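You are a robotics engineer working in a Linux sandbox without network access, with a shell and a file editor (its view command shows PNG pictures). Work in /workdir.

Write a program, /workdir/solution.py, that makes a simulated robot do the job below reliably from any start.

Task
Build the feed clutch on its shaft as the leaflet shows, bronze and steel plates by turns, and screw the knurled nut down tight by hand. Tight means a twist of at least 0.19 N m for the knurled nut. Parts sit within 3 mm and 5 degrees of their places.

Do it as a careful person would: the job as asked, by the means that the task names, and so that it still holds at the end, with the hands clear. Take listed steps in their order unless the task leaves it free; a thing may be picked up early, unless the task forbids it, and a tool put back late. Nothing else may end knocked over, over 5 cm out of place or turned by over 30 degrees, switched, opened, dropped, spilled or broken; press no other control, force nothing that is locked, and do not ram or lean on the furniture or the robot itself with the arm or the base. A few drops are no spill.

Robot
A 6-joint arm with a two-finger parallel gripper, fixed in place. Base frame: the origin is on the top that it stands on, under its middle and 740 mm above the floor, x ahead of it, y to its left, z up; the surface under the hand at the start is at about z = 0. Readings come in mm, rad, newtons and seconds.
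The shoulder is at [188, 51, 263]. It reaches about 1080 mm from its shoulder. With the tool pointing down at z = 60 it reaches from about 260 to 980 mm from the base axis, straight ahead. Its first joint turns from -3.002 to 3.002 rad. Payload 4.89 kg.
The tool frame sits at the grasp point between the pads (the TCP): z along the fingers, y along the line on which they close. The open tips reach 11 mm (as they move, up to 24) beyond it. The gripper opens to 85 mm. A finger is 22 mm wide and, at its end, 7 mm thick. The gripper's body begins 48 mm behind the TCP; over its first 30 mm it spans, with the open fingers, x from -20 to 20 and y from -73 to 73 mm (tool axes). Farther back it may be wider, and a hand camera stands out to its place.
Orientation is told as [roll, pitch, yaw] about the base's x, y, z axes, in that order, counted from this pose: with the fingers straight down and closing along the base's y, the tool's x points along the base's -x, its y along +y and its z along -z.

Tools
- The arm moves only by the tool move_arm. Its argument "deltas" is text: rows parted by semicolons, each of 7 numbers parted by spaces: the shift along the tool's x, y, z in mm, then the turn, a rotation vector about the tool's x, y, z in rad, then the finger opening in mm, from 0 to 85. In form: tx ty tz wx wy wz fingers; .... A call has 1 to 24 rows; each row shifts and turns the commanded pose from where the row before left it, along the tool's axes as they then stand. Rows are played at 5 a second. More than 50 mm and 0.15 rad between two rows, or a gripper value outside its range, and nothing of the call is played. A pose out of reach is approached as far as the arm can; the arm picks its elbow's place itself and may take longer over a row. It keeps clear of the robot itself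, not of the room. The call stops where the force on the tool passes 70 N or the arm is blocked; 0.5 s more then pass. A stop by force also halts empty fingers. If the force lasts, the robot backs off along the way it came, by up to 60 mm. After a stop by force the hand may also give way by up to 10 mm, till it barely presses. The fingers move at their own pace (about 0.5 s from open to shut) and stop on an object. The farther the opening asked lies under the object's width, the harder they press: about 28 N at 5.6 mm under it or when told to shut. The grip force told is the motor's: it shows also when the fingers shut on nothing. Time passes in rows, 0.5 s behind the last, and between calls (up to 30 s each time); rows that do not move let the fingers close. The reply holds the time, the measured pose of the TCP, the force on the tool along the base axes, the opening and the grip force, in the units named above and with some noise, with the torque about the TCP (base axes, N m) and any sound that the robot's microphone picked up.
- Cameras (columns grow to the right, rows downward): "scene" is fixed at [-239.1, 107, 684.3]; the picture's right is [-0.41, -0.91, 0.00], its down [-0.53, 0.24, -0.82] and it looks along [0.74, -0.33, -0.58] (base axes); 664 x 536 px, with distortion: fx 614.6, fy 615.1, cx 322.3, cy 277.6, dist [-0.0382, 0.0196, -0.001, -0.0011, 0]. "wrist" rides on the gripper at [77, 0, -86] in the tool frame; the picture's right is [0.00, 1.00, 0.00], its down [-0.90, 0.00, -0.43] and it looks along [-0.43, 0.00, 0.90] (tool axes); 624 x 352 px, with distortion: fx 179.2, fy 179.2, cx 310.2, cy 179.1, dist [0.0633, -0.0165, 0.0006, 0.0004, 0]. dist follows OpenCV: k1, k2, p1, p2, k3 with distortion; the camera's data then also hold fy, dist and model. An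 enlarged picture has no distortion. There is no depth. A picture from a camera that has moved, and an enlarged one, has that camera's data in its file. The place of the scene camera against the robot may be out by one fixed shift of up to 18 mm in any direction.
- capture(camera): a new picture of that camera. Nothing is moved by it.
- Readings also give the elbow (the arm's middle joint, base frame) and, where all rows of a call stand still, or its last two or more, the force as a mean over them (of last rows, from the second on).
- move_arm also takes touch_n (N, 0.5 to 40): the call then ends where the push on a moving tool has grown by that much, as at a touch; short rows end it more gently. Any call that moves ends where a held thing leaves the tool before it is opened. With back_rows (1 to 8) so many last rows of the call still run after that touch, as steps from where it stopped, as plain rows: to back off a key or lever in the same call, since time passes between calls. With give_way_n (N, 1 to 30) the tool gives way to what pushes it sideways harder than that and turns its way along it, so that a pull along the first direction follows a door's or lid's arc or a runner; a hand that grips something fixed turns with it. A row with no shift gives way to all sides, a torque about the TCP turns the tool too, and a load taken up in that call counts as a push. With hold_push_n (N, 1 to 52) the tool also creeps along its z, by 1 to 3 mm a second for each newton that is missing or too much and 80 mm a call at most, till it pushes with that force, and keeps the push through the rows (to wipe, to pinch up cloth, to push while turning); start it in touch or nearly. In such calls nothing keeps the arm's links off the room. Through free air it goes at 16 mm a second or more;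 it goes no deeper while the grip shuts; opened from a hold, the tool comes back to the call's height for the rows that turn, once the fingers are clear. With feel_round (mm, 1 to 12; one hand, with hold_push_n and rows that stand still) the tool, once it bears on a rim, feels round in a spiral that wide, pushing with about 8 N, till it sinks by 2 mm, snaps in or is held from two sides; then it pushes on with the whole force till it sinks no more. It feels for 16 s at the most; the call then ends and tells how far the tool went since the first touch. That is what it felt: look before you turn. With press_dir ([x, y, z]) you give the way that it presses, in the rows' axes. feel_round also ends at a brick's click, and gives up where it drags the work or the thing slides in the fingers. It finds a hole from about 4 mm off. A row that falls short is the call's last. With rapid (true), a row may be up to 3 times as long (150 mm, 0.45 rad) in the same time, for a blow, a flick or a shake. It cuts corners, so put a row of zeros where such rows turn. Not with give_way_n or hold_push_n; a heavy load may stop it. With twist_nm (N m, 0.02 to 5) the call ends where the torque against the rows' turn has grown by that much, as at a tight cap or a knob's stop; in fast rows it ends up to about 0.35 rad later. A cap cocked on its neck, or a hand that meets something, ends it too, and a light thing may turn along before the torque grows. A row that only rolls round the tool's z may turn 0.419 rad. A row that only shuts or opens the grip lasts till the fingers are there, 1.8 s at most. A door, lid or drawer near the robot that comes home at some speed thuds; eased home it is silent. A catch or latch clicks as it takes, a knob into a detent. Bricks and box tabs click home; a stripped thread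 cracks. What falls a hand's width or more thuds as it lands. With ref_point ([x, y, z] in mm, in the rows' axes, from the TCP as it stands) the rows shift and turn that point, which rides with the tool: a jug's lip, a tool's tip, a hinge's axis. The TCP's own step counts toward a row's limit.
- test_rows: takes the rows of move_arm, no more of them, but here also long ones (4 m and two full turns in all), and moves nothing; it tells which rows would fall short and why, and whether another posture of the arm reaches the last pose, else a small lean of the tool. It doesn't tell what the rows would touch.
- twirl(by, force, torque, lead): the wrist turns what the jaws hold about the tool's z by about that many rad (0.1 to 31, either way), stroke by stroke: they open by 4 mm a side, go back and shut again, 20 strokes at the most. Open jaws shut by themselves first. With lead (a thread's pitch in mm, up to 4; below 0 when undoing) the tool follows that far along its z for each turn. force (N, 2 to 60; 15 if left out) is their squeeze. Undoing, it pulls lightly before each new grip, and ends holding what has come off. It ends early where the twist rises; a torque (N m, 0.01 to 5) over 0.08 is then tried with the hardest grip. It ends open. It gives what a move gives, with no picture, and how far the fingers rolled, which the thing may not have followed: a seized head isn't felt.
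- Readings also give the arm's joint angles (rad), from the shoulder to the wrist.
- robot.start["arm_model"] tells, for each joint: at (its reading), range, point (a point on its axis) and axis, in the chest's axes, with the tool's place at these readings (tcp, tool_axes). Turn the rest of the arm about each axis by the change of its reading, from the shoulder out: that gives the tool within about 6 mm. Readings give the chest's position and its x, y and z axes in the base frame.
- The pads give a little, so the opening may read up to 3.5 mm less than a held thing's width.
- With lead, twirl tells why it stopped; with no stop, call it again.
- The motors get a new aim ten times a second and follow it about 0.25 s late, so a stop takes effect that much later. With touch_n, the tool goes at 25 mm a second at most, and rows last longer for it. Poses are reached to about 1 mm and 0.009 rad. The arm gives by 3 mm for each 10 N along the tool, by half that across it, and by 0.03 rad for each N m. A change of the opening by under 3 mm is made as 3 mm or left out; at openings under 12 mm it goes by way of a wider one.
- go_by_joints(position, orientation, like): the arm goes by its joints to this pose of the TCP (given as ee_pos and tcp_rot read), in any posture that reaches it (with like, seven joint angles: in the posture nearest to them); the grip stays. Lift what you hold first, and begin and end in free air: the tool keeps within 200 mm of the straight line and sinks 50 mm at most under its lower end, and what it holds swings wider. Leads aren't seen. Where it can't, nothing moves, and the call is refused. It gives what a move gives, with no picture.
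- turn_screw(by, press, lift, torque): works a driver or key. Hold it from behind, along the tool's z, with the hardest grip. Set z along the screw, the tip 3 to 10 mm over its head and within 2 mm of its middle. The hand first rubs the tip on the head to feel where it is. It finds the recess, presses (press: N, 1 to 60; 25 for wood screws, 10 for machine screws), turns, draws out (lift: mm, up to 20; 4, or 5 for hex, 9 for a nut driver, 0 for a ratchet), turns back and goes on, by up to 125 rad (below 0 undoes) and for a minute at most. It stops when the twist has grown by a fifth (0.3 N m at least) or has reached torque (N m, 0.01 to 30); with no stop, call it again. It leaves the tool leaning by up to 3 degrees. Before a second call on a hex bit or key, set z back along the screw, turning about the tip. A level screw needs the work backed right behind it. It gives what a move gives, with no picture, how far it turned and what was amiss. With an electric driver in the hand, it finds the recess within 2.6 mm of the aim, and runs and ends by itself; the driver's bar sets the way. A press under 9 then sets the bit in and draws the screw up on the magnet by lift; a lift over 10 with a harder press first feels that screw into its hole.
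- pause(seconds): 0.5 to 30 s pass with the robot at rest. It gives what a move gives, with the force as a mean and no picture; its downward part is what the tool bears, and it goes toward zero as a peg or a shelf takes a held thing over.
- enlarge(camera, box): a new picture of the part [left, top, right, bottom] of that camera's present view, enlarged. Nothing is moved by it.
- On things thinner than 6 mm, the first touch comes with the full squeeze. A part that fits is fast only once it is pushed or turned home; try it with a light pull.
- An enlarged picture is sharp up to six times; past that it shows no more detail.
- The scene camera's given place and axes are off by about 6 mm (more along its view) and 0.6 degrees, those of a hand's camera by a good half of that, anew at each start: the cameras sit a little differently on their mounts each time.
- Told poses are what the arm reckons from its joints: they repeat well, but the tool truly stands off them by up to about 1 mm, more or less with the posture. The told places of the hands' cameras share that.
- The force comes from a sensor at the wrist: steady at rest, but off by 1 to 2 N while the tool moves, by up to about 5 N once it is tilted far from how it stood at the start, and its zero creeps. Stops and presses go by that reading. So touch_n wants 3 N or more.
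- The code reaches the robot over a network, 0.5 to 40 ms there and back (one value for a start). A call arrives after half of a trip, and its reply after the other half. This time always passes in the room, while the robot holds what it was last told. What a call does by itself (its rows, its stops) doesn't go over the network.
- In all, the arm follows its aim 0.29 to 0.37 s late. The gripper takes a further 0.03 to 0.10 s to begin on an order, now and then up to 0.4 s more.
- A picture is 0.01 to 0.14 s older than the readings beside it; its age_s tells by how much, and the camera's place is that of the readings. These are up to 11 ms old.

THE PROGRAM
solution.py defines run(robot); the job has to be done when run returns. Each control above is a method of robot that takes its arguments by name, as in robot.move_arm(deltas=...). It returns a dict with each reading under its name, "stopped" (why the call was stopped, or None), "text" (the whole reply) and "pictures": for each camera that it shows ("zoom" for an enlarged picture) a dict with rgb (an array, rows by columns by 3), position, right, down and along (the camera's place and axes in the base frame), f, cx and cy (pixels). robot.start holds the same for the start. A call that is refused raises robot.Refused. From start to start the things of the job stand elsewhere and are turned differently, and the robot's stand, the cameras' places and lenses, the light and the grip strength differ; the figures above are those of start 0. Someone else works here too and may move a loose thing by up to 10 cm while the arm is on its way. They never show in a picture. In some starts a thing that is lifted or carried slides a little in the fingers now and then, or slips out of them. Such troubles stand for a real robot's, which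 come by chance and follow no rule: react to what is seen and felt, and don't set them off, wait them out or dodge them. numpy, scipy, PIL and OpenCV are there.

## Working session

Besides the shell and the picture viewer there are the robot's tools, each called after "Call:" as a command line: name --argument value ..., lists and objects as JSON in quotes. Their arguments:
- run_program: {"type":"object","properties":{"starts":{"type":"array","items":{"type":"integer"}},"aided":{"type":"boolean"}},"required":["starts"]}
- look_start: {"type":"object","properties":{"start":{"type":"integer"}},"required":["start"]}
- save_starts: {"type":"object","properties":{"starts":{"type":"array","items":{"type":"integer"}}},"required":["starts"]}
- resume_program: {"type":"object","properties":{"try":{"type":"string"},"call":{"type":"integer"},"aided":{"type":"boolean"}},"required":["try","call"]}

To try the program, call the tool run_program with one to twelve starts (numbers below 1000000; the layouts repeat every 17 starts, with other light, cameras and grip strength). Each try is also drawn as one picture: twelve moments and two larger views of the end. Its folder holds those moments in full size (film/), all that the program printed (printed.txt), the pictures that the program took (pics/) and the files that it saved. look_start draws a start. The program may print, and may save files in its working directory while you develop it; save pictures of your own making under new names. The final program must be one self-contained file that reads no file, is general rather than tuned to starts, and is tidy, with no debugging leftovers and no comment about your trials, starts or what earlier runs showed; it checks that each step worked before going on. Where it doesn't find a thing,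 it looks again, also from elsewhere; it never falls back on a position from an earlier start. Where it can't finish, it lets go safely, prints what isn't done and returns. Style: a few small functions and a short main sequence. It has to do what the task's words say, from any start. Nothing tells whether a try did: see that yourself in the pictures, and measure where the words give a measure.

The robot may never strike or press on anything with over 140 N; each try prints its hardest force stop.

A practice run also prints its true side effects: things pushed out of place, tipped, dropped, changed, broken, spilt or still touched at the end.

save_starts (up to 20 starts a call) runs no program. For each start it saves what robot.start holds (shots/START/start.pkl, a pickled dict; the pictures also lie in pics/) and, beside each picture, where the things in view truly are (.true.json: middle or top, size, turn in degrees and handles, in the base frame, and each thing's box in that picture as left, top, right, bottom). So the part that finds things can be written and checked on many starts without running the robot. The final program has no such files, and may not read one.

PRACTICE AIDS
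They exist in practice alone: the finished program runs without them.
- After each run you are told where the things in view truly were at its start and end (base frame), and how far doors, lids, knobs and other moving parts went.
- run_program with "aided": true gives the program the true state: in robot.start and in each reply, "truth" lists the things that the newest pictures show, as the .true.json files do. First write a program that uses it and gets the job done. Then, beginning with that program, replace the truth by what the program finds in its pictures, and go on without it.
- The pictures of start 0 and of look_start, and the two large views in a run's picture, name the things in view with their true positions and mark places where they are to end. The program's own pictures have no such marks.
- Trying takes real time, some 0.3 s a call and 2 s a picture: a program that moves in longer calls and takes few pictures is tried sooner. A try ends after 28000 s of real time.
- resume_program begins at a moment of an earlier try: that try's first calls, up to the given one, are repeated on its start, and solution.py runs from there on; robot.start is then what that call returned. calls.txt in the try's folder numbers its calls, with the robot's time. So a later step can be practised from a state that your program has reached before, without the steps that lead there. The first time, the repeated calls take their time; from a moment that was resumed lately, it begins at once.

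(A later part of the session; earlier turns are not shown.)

Call:
run_program --starts '[0,1,2,3,4,5,6,7,8]' --aided true

```text
start 0: the program ran to its end; ended at 12 s after 12 calls; force stops 0; side effects: none; picture: runs/006_start0/film.png
truly, at the start (base frame, mm): thrust ring middle [864.0, -394.0, 26.0], turned 175.0 degrees; clutch drum middle [945.0, -409.0, 24.0], turned -70.0 degrees; splined hub middle [637.0, -376.0, 35.0], turned -137.0 degrees; lugged bronze plate middle [879.0, -214.0, 26.0], turned 159.0 degrees; splined steel plate middle [399.0, -184.0, 26.0], turned -158.0 degrees; lugged bronze plate middle [787.0, -207.0, 26.0], turned 167.0 degrees; splined steel plate middle [307.0, -192.0, 26.0], turned -124.0 degrees; lugged bronze plate middle [696.0, -199.0, 26.0], turned 175.0 degrees; splined steel plate middle [216.0, -201.0, 26.0], turned -90.0 degrees; lugged bronze plate middle [872.0, -304.0, 26.0], turned -177.0 degrees; splined steel plate middle [407.0, -274.0, 26.0], turned -56.0 degrees; lugged bronze plate middle [780.0, -296.0, 26.0], turned -169.0 degrees; pressure plate middle [274.0, -360.0, 21.0], turned -145.0 degrees; clutch spring middle [111.0, -335.0, 12.0], turned -101.0 degrees; spring collar middle [415.0, -363.0, 27.0], turned -175.0 degrees; knurled nut middle [299.0, -420.0, 15.0], turned 82.0 degrees
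truly, at the end (base frame, mm): thrust ring middle [864.0, -394.0, 26.0], turned 175.0 degrees; clutch drum middle [945.0, -409.0, 24.0], turned -70.0 degrees; splined hub middle [637.0, -376.0, 35.0], turned -137.0 degrees; lugged bronze plate middle [879.0, -214.0, 26.0], turned 159.0 degrees; splined steel plate middle [399.0, -184.0, 26.0], turned -158.0 degrees; lugged bronze plate middle [787.0, -207.0, 26.0], turned 167.0 degrees; splined steel plate middle [307.0, -192.0, 26.0], turned -124.0 degrees; lugged bronze plate middle [696.0, -199.0, 26.0], turned 175.0 degrees; splined steel plate middle [216.0, -201.0, 26.0], turned -90.0 degrees; lugged bronze plate middle [872.0, -304.0, 26.0], turned -177.0 degrees; splined steel plate middle [407.0, -274.0, 26.0], turned -56.0 degrees; lugged bronze plate middle [780.0, -296.0, 26.0], turned -169.0 degrees; pressure plate middle [274.0, -360.0, 21.0], turned -145.0 degrees; clutch spring middle [111.0, -335.0, 12.0], turned -101.0 degrees; spring collar middle [415.0, -363.0, 27.0], turned -175.0 degrees; knurled nut middle [299.0, -420.0, 15.0], turned 82.0 degrees

start 1: the program ran to its end; ended at 12 s after 12 calls; force stops 0; side effects: none; picture: runs/006_start1/film.png
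truly, at the start (base frame, mm): thrust ring middle [863.0, -459.0, 26.0], turned 172.0 degrees; clutch drum middle [699.0, -448.0, 38.0], turned -30.0 degrees; splined hub middle [989.0, -435.0, 21.0], turned -84.0 degrees; lugged bronze plate middle [888.0, -281.0, 26.0], turned 156.0 degrees; splined steel plate middle [391.0, -152.0, 26.0], turned -166.0 degrees; lugged bronze plate middle [797.0, -268.0, 26.0], turned 164.0 degrees; splined steel plate middle [299.0, -148.0, 26.0], turned -132.0 degrees; lugged bronze plate middle [706.0, -255.0, 26.0], turned 172.0 degrees; splined steel plate middle [207.0, -143.0, 26.0], turned -98.0 degrees; lugged bronze plate middle [875.0, -370.0, 26.0], turned 180.0 degrees; splined steel plate middle [387.0, -242.0, 26.0], turned -64.0 degrees; lugged bronze plate middle [784.0, -357.0, 26.0], turned -172.0 degrees; pressure plate middle [298.0, -291.0, 21.0], turned -52.0 degrees; clutch spring middle [178.0, -314.0, 26.0], turned -116.0 degrees; spring collar middle [382.0, -332.0, 27.0], turned 177.0 degrees; knurled nut middle [271.0, -376.0, 14.0], turned -99.0 degrees
truly, at the end (base frame, mm): thrust ring middle [863.0, -459.0, 26.0], turned 172.0 degrees; clutch drum middle [699.0, -448.0, 38.0], turned -30.0 degrees; splined hub middle [989.0, -435.0, 21.0], turned -84.0 degrees; lugged bronze plate middle [888.0, -281.0, 26.0], turned 156.0 degrees; splined steel plate middle [391.0, -152.0, 26.0], turned -166.0 degrees; lugged bronze plate middle [797.0, -268.0, 26.0], turned 164.0 degrees; splined steel plate middle [299.0, -148.0, 26.0], turned -132.0 degrees; lugged bronze plate middle [706.0, -255.0, 26.0], turned 172.0 degrees; splined steel plate middle [207.0, -143.0, 26.0], turned -98.0 degrees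; lugged bronze plate middle [875.0, -370.0, 26.0], turned 180.0 degrees; splined steel plate middle [387.0, -242.0, 26.0], turned -64.0 degrees; lugged bronze plate middle [784.0, -357.0, 26.0], turned -172.0 degrees; pressure plate middle [298.0, -291.0, 21.0], turned -52.0 degrees; clutch spring middle [178.0, -314.0, 26.0], turned -116.0 degrees; spring collar middle [382.0, -332.0, 27.0], turned 177.0 degrees; knurled nut middle [271.0, -376.0, 14.0], turned -99.0 degrees

start 2: the program ran to its end; ended at 12 s after 12 calls; force stops 0; side effects: none; picture: runs/006_start2/film.png
truly, at the start (base frame, mm): thrust ring middle [939.0, -321.0, 26.0], turned -159.0 degrees; clutch drum middle [948.0, -397.0, 24.0], turned 99.0 degrees; splined hub middle [706.0, -353.0, 35.0], turned 66.0 degrees; lugged bronze plate middle [875.0, -153.0, 26.0], turned -175.0 degrees; splined steel plate middle [444.0, -150.0, 26.0], turned -161.0 degrees; lugged bronze plate middle [789.0, -186.0, 26.0], turned -167.0 degrees; splined steel plate middle [352.0, -154.0, 26.0], turned -127.0 degrees; lugged bronze plate middle [703.0, -218.0, 26.0], turned -159.0 degrees; splined steel plate middle [261.0, -158.0, 26.0], turned -93.0 degrees; lugged bronze plate middle [907.0, -237.0, 26.0], turned -151.0 degrees; splined steel plate middle [448.0, -240.0, 26.0], turned -59.0 degrees; lugged bronze plate middle [821.0, -270.0, 26.0], turned -143.0 degrees; pressure plate middle [333.0, -243.0, 21.0], turned -47.0 degrees; clutch spring middle [235.0, -320.0, 26.0], turned 93.0 degrees; spring collar middle [452.0, -330.0, 27.0], turned -178.0 degrees; knurled nut middle [306.0, -528.0, 7.0], turned 126.0 degrees
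truly, at the end (base frame, mm): thrust ring middle [939.0, -321.0, 26.0], turned -159.0 degrees; clutch drum middle [948.0, -397.0, 24.0], turned 99.0 degrees; splined hub middle [706.0, -353.0, 35.0], turned 66.0 degrees; lugged bronze plate middle [875.0, -153.0, 26.0], turned -175.0 degrees; splined steel plate middle [444.0, -150.0, 26.0], turned -161.0 degrees; lugged bronze plate middle [789.0, -186.0, 26.0], turned -167.0 degrees; splined steel plate middle [352.0, -154.0, 26.0], turned -127.0 degrees; lugged bronze plate middle [703.0, -218.0, 26.0], turned -159.0 degrees; splined steel plate middle [261.0, -158.0, 26.0], turned -93.0 degrees; lugged bronze plate middle [907.0, -237.0, 26.0], turned -151.0 degrees; splined steel plate middle [448.0, -240.0, 26.0], turned -59.0 degrees; lugged bronze plate middle [821.0, -270.0, 26.0], turned -143.0 degrees; pressure plate middle [333.0, -243.0, 21.0], turned -47.0 degrees; clutch spring middle [235.0, -320.0, 26.0], turned 93.0 degrees; spring collar middle [452.0, -330.0, 27.0], turned -178.0 degrees; knurled nut middle [306.0, -528.0, 7.0], turned 126.0 degrees

start 3: the program ran to its end; ended at 12 s after 12 calls; force stops 0; side effects: none; picture: runs/006_start3/film.png
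truly, at the start (base frame, mm): thrust ring middle [952.0, -342.0, 26.0], turned -164.0 degrees; clutch drum middle [716.0, -358.0, 38.0], turned 22.0 degrees; splined hub middle [863.0, -525.0, 21.0], turned 64.0 degrees; lugged bronze plate middle [901.0, -170.0, 26.0], turned -180.0 degrees; splined steel plate middle [474.0, -199.0, 26.0], turned 178.0 degrees; lugged bronze plate middle [813.0, -195.0, 26.0], turned -172.0 degrees; splined steel plate middle [387.0, -168.0, 26.0], turned -148.0 degrees; lugged bronze plate middle [725.0, -221.0, 26.0], turned -164.0 degrees; splined steel plate middle [300.0, -138.0, 26.0], turned -114.0 degrees; lugged bronze plate middle [926.0, -256.0, 26.0], turned -156.0 degrees; splined steel plate middle [444.0, -284.0, 26.0], turned -80.0 degrees; lugged bronze plate middle [838.0, -282.0, 26.0], turned -148.0 degrees; pressure plate middle [314.0, -248.0, 21.0], turned 80.0 degrees; clutch spring middle [271.0, -319.0, 26.0], turned -127.0 degrees; spring collar middle [415.0, -369.0, 27.0], turned 161.0 degrees; knurled nut middle [359.0, -368.0, 21.0], turned -6.0 degrees
truly, at the end (base frame, mm): thrust ring middle [952.0, -342.0, 26.0], turned -164.0 degrees; clutch drum middle [716.0, -358.0, 38.0], turned 22.0 degrees; splined hub middle [863.0, -525.0, 21.0], turned 64.0 degrees; lugged bronze plate middle [901.0, -170.0, 26.0], turned -180.0 degrees; splined steel plate middle [474.0, -199.0, 26.0], turned 178.0 degrees; lugged bronze plate middle [813.0, -195.0, 26.0], turned -172.0 degrees; splined steel plate middle [387.0, -168.0, 26.0], turned -148.0 degrees; lugged bronze plate middle [725.0, -221.0, 26.0], turned -164.0 degrees; splined steel plate middle [300.0, -138.0, 26.0], turned -114.0 degrees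; lugged bronze plate middle [926.0, -256.0, 26.0], turned -156.0 degrees; splined steel plate middle [444.0, -284.0, 26.0], turned -80.0 degrees; lugged bronze plate middle [838.0, -282.0, 26.0], turned -148.0 degrees; pressure plate middle [314.0, -248.0, 21.0], turned 80.0 degrees; clutch spring middle [271.0, -319.0, 26.0], turned -127.0 degrees; spring collar middle [415.0, -369.0, 27.0], turned 161.0 degrees; knurled nut middle [359.0, -368.0, 21.0], turned -6.0 degrees

start 4: the program ran to its end; ended at 14 s after 12 calls; force stops 0; side effects: none; picture: runs/006_start4/film.png
truly, at the start (base frame, mm): thrust ring middle [877.0, -358.0, 26.0], turned -177.0 degrees; clutch drum middle [884.0, -484.0, 24.0], turned 125.0 degrees; splined hub middle [557.0, -389.0, 21.0], turned 165.0 degrees; lugged bronze plate middle [867.0, -178.0, 26.0], turned 167.0 degrees; splined steel plate middle [396.0, -182.0, 26.0], turned 180.0 degrees; lugged bronze plate middle [775.0, -183.0, 26.0], turned 175.0 degrees; splined steel plate middle [308.0, -155.0, 26.0], turned -146.0 degrees; lugged bronze plate middle [684.0, -188.0, 26.0], turned -177.0 degrees; splined steel plate middle [220.0, -128.0, 26.0], turned -112.0 degrees; lugged bronze plate middle [872.0, -268.0, 26.0], turned -169.0 degrees; splined steel plate middle [369.0, -268.0, 26.0], turned -78.0 degrees; lugged bronze plate middle [780.0, -273.0, 26.0], turned -161.0 degrees; pressure plate middle [209.0, -266.0, 21.0], turned 69.0 degrees; clutch spring middle [120.0, -227.0, 12.0], turned 95.0 degrees; spring collar middle [343.0, -354.0, 27.0], turned 163.0 degrees; knurled nut middle [238.0, -475.0, 7.0], turned -165.0 degrees
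truly, at the end (base frame, mm): thrust ring middle [877.0, -358.0, 26.0], turned -177.0 degrees; splined hub middle [557.0, -389.0, 21.0], turned 165.0 degrees; lugged bronze plate middle [867.0, -178.0, 26.0], turned 167.0 degrees; splined steel plate middle [396.0, -182.0, 26.0], turned 180.0 degrees; lugged bronze plate middle [775.0, -183.0, 26.0], turned 175.0 degrees; splined steel plate middle [308.0, -155.0, 26.0], turned -146.0 degrees; lugged bronze plate middle [684.0, -188.0, 26.0], turned -177.0 degrees; splined steel plate middle [220.0, -128.0, 26.0], turned -112.0 degrees; lugged bronze plate middle [872.0, -268.0, 26.0], turned -169.0 degrees; splined steel plate middle [369.0, -268.0, 26.0], turned -78.0 degrees; lugged bronze plate middle [780.0, -273.0, 26.0], turned -161.0 degrees; pressure plate middle [209.0, -266.0, 21.0], turned 69.0 degrees; clutch spring middle [120.0, -227.0, 12.0], turned 95.0 degrees; spring collar middle [343.0, -354.0, 27.0], turned 163.0 degrees; knurled nut middle [238.0, -475.0, 7.0], turned -165.0 degrees; parts board middle [283.0, -236.0, 14.0], turned 163.0 degrees

start 5: the program ran to its end; ended at 15 s after 12 calls; force stops 0; side effects: none; picture: runs/006_start5/film.png
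truly, at the start (base frame, mm): thrust ring middle [862.0, -325.0, 26.0], turned -157.0 degrees; clutch drum middle [658.0, -313.0, 38.0], turned -157.0 degrees; splined hub middle [594.0, -379.0, 21.0], turned -15.0 degrees; lugged bronze plate middle [792.0, -159.0, 26.0], turned -173.0 degrees; splined steel plate middle [308.0, -274.0, 26.0], turned -160.0 degrees; lugged bronze plate middle [707.0, -195.0, 26.0], turned -165.0 degrees; splined steel plate middle [216.0, -279.0, 26.0], turned -126.0 degrees; lugged bronze plate middle [623.0, -230.0, 26.0], turned -157.0 degrees; splined steel plate middle [124.0, -283.0, 26.0], turned -92.0 degrees; lugged bronze plate middle [827.0, -242.0, 26.0], turned -149.0 degrees; splined steel plate middle [312.0, -364.0, 26.0], turned -58.0 degrees; lugged bronze plate middle [742.0, -277.0, 26.0], turned -141.0 degrees; pressure plate middle [175.0, -372.0, 21.0], turned -133.0 degrees; clutch spring middle [230.0, -188.0, 12.0], turned -31.0 degrees; spring collar middle [317.0, -454.0, 27.0], turned -177.0 degrees; knurled nut middle [210.0, -487.0, 21.0], turned -167.0 degrees
truly, at the end (base frame, mm): thrust ring middle [862.0, -325.0, 26.0], turned -157.0 degrees; clutch drum middle [658.0, -313.0, 38.0], turned -157.0 degrees; splined hub middle [594.0, -379.0, 21.0], turned -15.0 degrees; lugged bronze plate middle [792.0, -159.0, 26.0], turned -173.0 degrees; splined steel plate middle [308.0, -274.0, 26.0], turned -160.0 degrees; lugged bronze plate middle [707.0, -195.0, 26.0], turned -165.0 degrees; splined steel plate middle [216.0, -279.0, 26.0], turned -126.0 degrees; lugged bronze plate middle [623.0, -230.0, 26.0], turned -157.0 degrees; splined steel plate middle [124.0, -283.0, 26.0], turned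 -92.0 degrees; lugged bronze plate middle [827.0, -242.0, 26.0], turned -149.0 degrees; splined steel plate middle [312.0, -364.0, 26.0], turned -58.0 degrees; lugged bronze plate middle [742.0, -277.0, 26.0], turned -141.0 degrees; pressure plate middle [175.0, -372.0, 21.0], turned -133.0 degrees; clutch spring middle [230.0, -188.0, 12.0], turned -31.0 degrees; spring collar middle [317.0, -454.0, 27.0], turned -177.0 degrees; knurled nut middle [210.0, -487.0, 21.0], turned -167.0 degrees

start 6: the program ran to its end; ended at 13 s after 12 calls; force stops 0; side effects: none; picture: runs/006_start6/film.png
truly, at the start (base frame, mm): thrust ring middle [930.0, -312.0, 26.0], turned -160.0 degrees; clutch drum middle [839.0, -530.0, 24.0], turned 23.0 degrees; splined hub middle [990.0, -279.0, 29.0], turned 24.0 degrees; lugged bronze plate middle [868.0, -143.0, 26.0], turned -176.0 degrees; splined steel plate middle [398.0, -205.0, 26.0], turned -159.0 degrees; lugged bronze plate middle [781.0, -175.0, 26.0], turned -168.0 degrees; splined steel plate middle [306.0, -212.0, 26.0], turned -125.0 degrees; lugged bronze plate middle [695.0, -207.0, 26.0], turned -160.0 degrees; splined steel plate middle [215.0, -219.0, 26.0], turned -91.0 degrees; lugged bronze plate middle [899.0, -228.0, 26.0], turned -152.0 degrees; splined steel plate middle [405.0, -295.0, 26.0], turned -57.0 degrees; lugged bronze plate middle [813.0, -259.0, 26.0], turned -144.0 degrees; pressure plate middle [285.0, -296.0, 21.0], turned -26.0 degrees; clutch spring middle [524.0, -406.0, 12.0], turned -122.0 degrees; spring collar middle [411.0, -385.0, 27.0], turned -176.0 degrees; knurled nut middle [265.0, -446.0, 14.0], turned -144.0 degrees
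truly, at the end (base frame, mm): thrust ring middle [930.0, -312.0, 26.0], turned -160.0 degrees; clutch drum middle [839.0, -530.0, 24.0], turned 23.0 degrees; splined hub middle [990.0, -279.0, 29.0], turned 24.0 degrees; lugged bronze plate middle [868.0, -143.0, 26.0], turned -176.0 degrees; splined steel plate middle [398.0, -205.0, 26.0], turned -159.0 degrees; lugged bronze plate middle [781.0, -175.0, 26.0], turned -168.0 degrees; splined steel plate middle [306.0, -212.0, 26.0], turned -125.0 degrees; lugged bronze plate middle [695.0, -207.0, 26.0], turned -160.0 degrees; splined steel plate middle [215.0, -219.0, 26.0], turned -91.0 degrees; lugged bronze plate middle [899.0, -228.0, 26.0], turned -152.0 degrees; splined steel plate middle [405.0, -295.0, 26.0], turned -57.0 degrees; lugged bronze plate middle [813.0, -259.0, 26.0], turned -144.0 degrees; pressure plate middle [285.0, -296.0, 21.0], turned -26.0 degrees; clutch spring middle [524.0, -406.0, 12.0], turned -122.0 degrees; spring collar middle [411.0, -385.0, 27.0], turned -176.0 degrees; knurled nut middle [265.0, -446.0, 14.0], turned -144.0 degrees

start 7: the program ran to its end; ended at 13 s after 12 calls; force stops 0; side effects: none; picture: runs/006_start7/film.png
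truly, at the start (base frame, mm): thrust ring middle [964.0, -347.0, 26.0], turned -165.0 degrees; clutch drum middle [602.0, -199.0, 24.0], turned -38.0 degrees; splined hub middle [767.0, -401.0, 35.0], turned -131.0 degrees; lugged bronze plate middle [918.0, -173.0, 26.0], turned 179.0 degrees; splined steel plate middle [391.0, -266.0, 26.0], turned -165.0 degrees; lugged bronze plate middle [829.0, -196.0, 26.0], turned -173.0 degrees; splined steel plate middle [299.0, -263.0, 26.0], turned -131.0 degrees; lugged bronze plate middle [740.0, -220.0, 26.0], turned -165.0 degrees; splined steel plate middle [207.0, -259.0, 26.0], turned -97.0 degrees; lugged bronze plate middle [941.0, -260.0, 26.0], turned -157.0 degrees; splined steel plate middle [387.0, -356.0, 26.0], turned -63.0 degrees; lugged bronze plate middle [852.0, -283.0, 26.0], turned -149.0 degrees; pressure plate middle [286.0, -445.0, 21.0], turned -12.0 degrees; clutch spring middle [426.0, -174.0, 12.0], turned 58.0 degrees; spring collar middle [384.0, -446.0, 27.0], turned 178.0 degrees; knurled nut middle [324.0, -526.0, 7.0], turned 79.0 degrees
truly, at the end (base frame, mm): thrust ring middle [964.0, -347.0, 26.0], turned -165.0 degrees; clutch drum middle [602.0, -199.0, 24.0], turned -38.0 degrees; splined hub middle [767.0, -401.0, 35.0], turned -131.0 degrees; lugged bronze plate middle [918.0, -173.0, 26.0], turned 179.0 degrees; splined steel plate middle [391.0, -266.0, 26.0], turned -165.0 degrees; lugged bronze plate middle [829.0, -196.0, 26.0], turned -173.0 degrees; splined steel plate middle [299.0, -263.0, 26.0], turned -131.0 degrees; lugged bronze plate middle [740.0, -220.0, 26.0], turned -165.0 degrees; splined steel plate middle [207.0, -259.0, 26.0], turned -97.0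 degrees; lugged bronze plate middle [941.0, -260.0, 26.0], turned -157.0 degrees; splined steel plate middle [387.0, -356.0, 26.0], turned -63.0 degrees; lugged bronze plate middle [852.0, -283.0, 26.0], turned -149.0 degrees; pressure plate middle [286.0, -445.0, 21.0], turned -12.0 degrees; clutch spring middle [426.0, -174.0, 12.0], turned 58.0 degrees; spring collar middle [384.0, -446.0, 27.0], turned 178.0 degrees; knurled nut middle [324.0, -526.0, 7.0], turned 79.0 degrees

start 8: the program ran to its end; ended at 12 s after 12 calls; force stops 0; side effects: none; picture: runs/006_start8/film.png
truly, at the start (base frame, mm): thrust ring middle [931.0, -393.0, 26.0], turned 179.0 degrees; clutch drum middle [1041.0, -286.0, 24.0], turned 24.0 degrees; splined hub middle [629.0, -334.0, 28.0], turned 77.0 degrees; lugged bronze plate middle [934.0, -213.0, 26.0], turned 163.0 degrees; splined steel plate middle [459.0, -127.0, 26.0], turned -160.0 degrees; lugged bronze plate middle [842.0, -211.0, 26.0], turned 171.0 degrees; splined steel plate middle [367.0, -131.0, 26.0], turned -126.0 degrees; lugged bronze plate middle [750.0, -210.0, 26.0], turned 179.0 degrees; splined steel plate middle [275.0, -135.0, 26.0], turned -92.0 degrees; lugged bronze plate middle [932.0, -303.0, 26.0], turned -173.0 degrees; splined steel plate middle [463.0, -217.0, 26.0], turned -58.0 degrees; lugged bronze plate middle [840.0, -301.0, 26.0], turned -165.0 degrees; pressure plate middle [350.0, -272.0, 21.0], turned -161.0 degrees; clutch spring middle [283.0, -366.0, 18.0], turned -112.0 degrees; spring collar middle [467.0, -307.0, 27.0], turned -177.0 degrees; knurled nut middle [374.0, -471.0, 7.0], turned 177.0 degrees
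truly, at the end (base frame, mm): thrust ring middle [931.0, -393.0, 26.0], turned 179.0 degrees; clutch drum middle [1041.0, -286.0, 24.0], turned 24.0 degrees; splined hub middle [629.0, -334.0, 28.0], turned 77.0 degrees; lugged bronze plate middle [934.0, -213.0, 26.0], turned 163.0 degrees; splined steel plate middle [459.0, -127.0, 26.0], turned -160.0 degrees; lugged bronze plate middle [842.0, -211.0, 26.0], turned 171.0 degrees; splined steel plate middle [367.0, -131.0, 26.0], turned -126.0 degrees; lugged bronze plate middle [750.0, -210.0, 26.0], turned 179.0 degrees; splined steel plate middle [275.0, -135.0, 26.0], turned -92.0 degrees; lugged bronze plate middle [932.0, -303.0, 26.0], turned -173.0 degrees; splined steel plate middle [463.0, -217.0, 26.0], turned -58.0 degrees; lugged bronze plate middle [840.0, -301.0, 26.0], turned -165.0 degrees; pressure plate middle [350.0, -272.0, 21.0], turned -161.0 degrees; clutch spring middle [283.0, -366.0, 18.0], turned -112.0 degrees; spring collar middle [467.0, -307.0, 27.0], turned -177.0 degrees; knurled nut middle [374.0, -471.0, 7.0], turned 177.0 degrees
```

```bash
cd /workdir && ls && cat build.sh && cat src/a_geometry.py src/b_shapes.py
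```

```text
__pycache__
build.sh
dev.py
devtools.py
lib.py
m_survey.py
mont.py
my
pics
runs
shots
solution.py
src
start0
t1.py
t2.py
t3.py
t4.py
t5.py
t6.py
#!/bin/bash
# build.sh main.py -> solution.py
cd /workdir; cat src/[a-y]_*.py "$@" > solution.py; python3 -m py_compile solution.py
"""Builds the feed clutch on its shaft and screws the knurled nut down tight.

Every part is found with the wrist camera by fitting its edges, measured again
in the fingers, threaded on the shaft under a force limit and checked on its
seat. Lengths are in mm, angles in rad, poses are 4x4 matrices in the base frame.
"""
from dataclasses import dataclass
from itertools import product

import cv2
import numpy as np
from numpy.linalg import inv, norm
from scipy.optimize import least_squares
from scipy.spatial.transform import Rotation

DEG = np.pi / 180
UP = np.array([0.0, 0.0, 1.0])


class Setback(Exception):
    """A step did not work and may be tried again."""


# ------------------------------------------------------------------ geometry

def pose(place=(0, 0, 0), turn=(0, 0, 0)):
    matrix = np.eye(4)
    matrix[:3, :3] = cv2.Rodrigues(np.array(turn, float))[0]
    matrix[:3, 3] = place
    return matrix


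def spin(angle):
    return pose(turn=(0, 0, angle))


def raised(frame, height):
    return pose((0, 0, height)) @ frame


def carry(frame, points):
    return np.asarray(points) @ frame[:3, :3].T + frame[:3, 3]


def turn_of(frame):
    return Rotation.from_matrix(frame[:3, :3]).as_rotvec()


def tilt_of(frame):
    return np.arccos(np.clip(frame[2, 2], -1, 1))


def yaw_of(frame):
    return np.arctan2(frame[1, 0] - frame[0, 1], frame[0, 0] + frame[1, 1])


def nudged(frame, change):
    """The frame shifted, and turned about its own origin, in the outer axes."""
    return pose(frame[:3, 3] + change[:3], change[3:]) @ pose(-frame[:3, 3]) @ frame


def unit(vectors):
    return vectors / np.maximum(norm(vectors, axis=-1, keepdims=True), 1e-9)


def heading(angle):
    return np.array([np.cos(angle), np.sin(angle), 0.0])


# -------------------------------------------------------------------- shapes

def arc(radius, start, end):
    angles = np.linspace(start, end, int(abs(end - start) / (6 * DEG)) + 2)
    return radius * np.stack([np.cos(angles), np.sin(angles)], 1)


def circle(radius):
    return arc(radius, 0, 2 * np.pi)[:-1]


def rotated(outline, angle):
    return outline @ spin(angle)[:2, :2].T


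def toothed(radius, tip, width, count):
    half, pitch = np.arcsin(width / 2 / radius), 2 * np.pi / count
    piece = np.vstack([[(tip, -width / 2), (tip, width / 2)], arc(radius, half, pitch - half)])
    return np.vstack([rotated(piece, i * pitch) for i in range(count)])


def flatted(radius, across):
    half = np.arccos(across / 2 / radius)
    return np.vstack([arc(radius, half, np.pi - half), arc(radius, np.pi + half, 2 * np.pi - half)])


def sector(inner, outer, start, end):
    return np.vstack([arc(outer, start, end), arc(inner, end, start)])


def oblong(length, width, corner):
    middles = [(1, 1), (-1, 1), (-1, -1), (1, -1)] * np.array([length / 2 - corner, width / 2 - corner])
    return np.vstack([m + arc(corner, i * np.pi / 2, (i + 1) * np.pi / 2)[::3] for i, m in enumerate(middles)])


class Shape:
    """A solid made of upright prisms, each given as (foot, top, outline[, hole])."""

    CELL = 0.5

    def __init__(self, *prisms, creases=True):
        self.creases = creases
        self.height = max(prism[1] for prism in prisms)
        self.radius = max(norm(prism[2], axis=1).max() for prism in prisms)
        self.corner = np.array([-self.radius, -self.radius, 0.0]) - 2 * self.CELL
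        side = int(2 * self.radius / self.CELL) + 5
        self.solid = np.zeros((side, side, int(self.height / self.CELL) + 5), bool)
        self.walls, tops = [], []
        for foot, top, outline, *hole in prisms:
            face = np.zeros((side, side), np.uint8)
            loops = [((loop - self.corner[:2]) / self.CELL)[:, ::-1] for loop in (outline, *hole)]
            cv2.fillPoly(face, [np.int32(loop * 16) for loop in loops], 1, shift=4)
            core = cv2.erode(face, np.ones((3, 3))) > 0
            self.solid[core, int(foot / self.CELL) + 3:int(top / self.CELL) + 2] = True
            cells = np.argwhere(cv2.erode(face, np.ones((5, 5)))[::4, ::4]) * 4 * self.CELL
            tops.append(np.c_[cells + self.corner[:2], np.full(len(cells), top)])
            self.walls += [(foot, top, *self._spread(loop)) for loop in (outline, *(h[::-1] for h in hole))]
        self.tops = np.vstack(tops)
        self.ends = [(self._wall_ends(xy, normal, top + 1), self._wall_ends(xy, normal, foot - 1))
                     for foot, top, xy, normal in self.walls]

    @staticmethod
    def _spread(loop):
        """Evenly spaced points round a loop, and the outward normal at each."""
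        closed = np.vstack([loop, loop[:1]])
        sides = np.diff(closed, axis=0)
        run = np.r_[0, np.cumsum(norm(sides, axis=1))]
        count = int(np.clip(run[-1] / 1.3, 30, 140))
        at = (np.arange(count) + 0.5) * run[-1] / count
        points = np.stack([np.interp(at, run, closed[:, i]) for i in (0, 1)], 1)
        return points, unit(sides[np.searchsorted(run, at) - 1]) @ [[0, -1], [1, 0]]

    def _wall_ends(self, xy, normal, z):
        """Where a wall does not simply go on as the wall of the prism at height z."""
        within, beyond = (self.contains(np.c_[xy + d * normal, np.full(len(xy), z)]) for d in (-1.3, 0.6))
        return ~within | beyond

    def contains(self, points):
        cells = np.clip((points - self.corner) / self.CELL + 0.5, 0, np.array(self.solid.shape) - 1).astype(int)
        return self.solid[cells[..., 0], cells[..., 1], cells[..., 2]]

    def edges(self, eye):
        """Points on the edges that face an eye in the shape's frame, and their directions."""
        points, along = [], []
        for (foot, top, xy, normal), ends in zip(self.walls, self.ends):
            facing = ((eye[:2] - xy) * normal).sum(1) > 0
            tangent = np.c_[-normal[:, 1], normal[:, 0], np.zeros(len(xy))]
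            for z, open_face, real in zip((top, foot), (eye[2] > top, eye[2] < foot), ends):
                shown = real & ((facing | open_face) if self.creases else (facing != open_face))
                points.append(np.c_[xy[shown], np.full(shown.sum(), z)])
                along.append(tangent[shown])
            flanks = np.where(facing[:, None], xy, np.roll(xy, 1, 0))[facing != np.roll(facing, 1)]
            for flank, z in product(flanks, np.arange(foot + 2, top - 1, 2.0)):
                points.append([[*flank, z]])
                along.append([UP])
        return np.vstack(points), np.vstack(along)


DOUBLE_D = flatted(8.3, 13.7)
RING = Shape((0, 4, circle(17), circle(8.4)))
DRUM = Shape((0, 10, circle(29), circle(8.3)),
             *[(foot, top, rotated(wall, i * np.pi / 2)) for i in range(4) for foot, top, wall in
               [(10, 44.5, sector(26, 30.6, 20 * DEG, 70 * DEG)), (44.5, 47, sector(28.4, 30.6, 24 * DEG, 66 * DEG))]])
HUB = Shape((0, 3, circle(25)), (3, 37.5, toothed(12, 15, 5, 6), DOUBLE_D), (37.5, 42, circle(12), DOUBLE_D))
BRONZE = Shape((0, 4, toothed(25, 30.5, 15, 4), circle(15.8)))
STEEL = Shape((0, 3, circle(25), toothed(12.5, 15.8, 6.4, 6)))
PRESSURE = Shape((0, 10.5, circle(24.6), circle(8.3)), (10.5, 13, circle(22), circle(8.3)))
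SPRING = Shape((1.6, 21.4, circle(15.7), circle(9.7)), creases=False)
COLLAR = Shape((0, 5, circle(17), circle(6.4)))
NUT = Shape((0, 14, circle(17.8), circle(6)))
STAND = Shape((0, 12, oblong(120, 84, 6)), (12, 26, circle(22)), (26, 29, circle(10)), (29, 32, circle(12)),
              *[(12, 13.5, circle(7.2) + xy) for xy in product((-48, 48), (-30, 30))],
              (32, 112, flatted(8, 13)), (112, 130.5, circle(5.6)), (130.5, 134, circle(4.9)))
```

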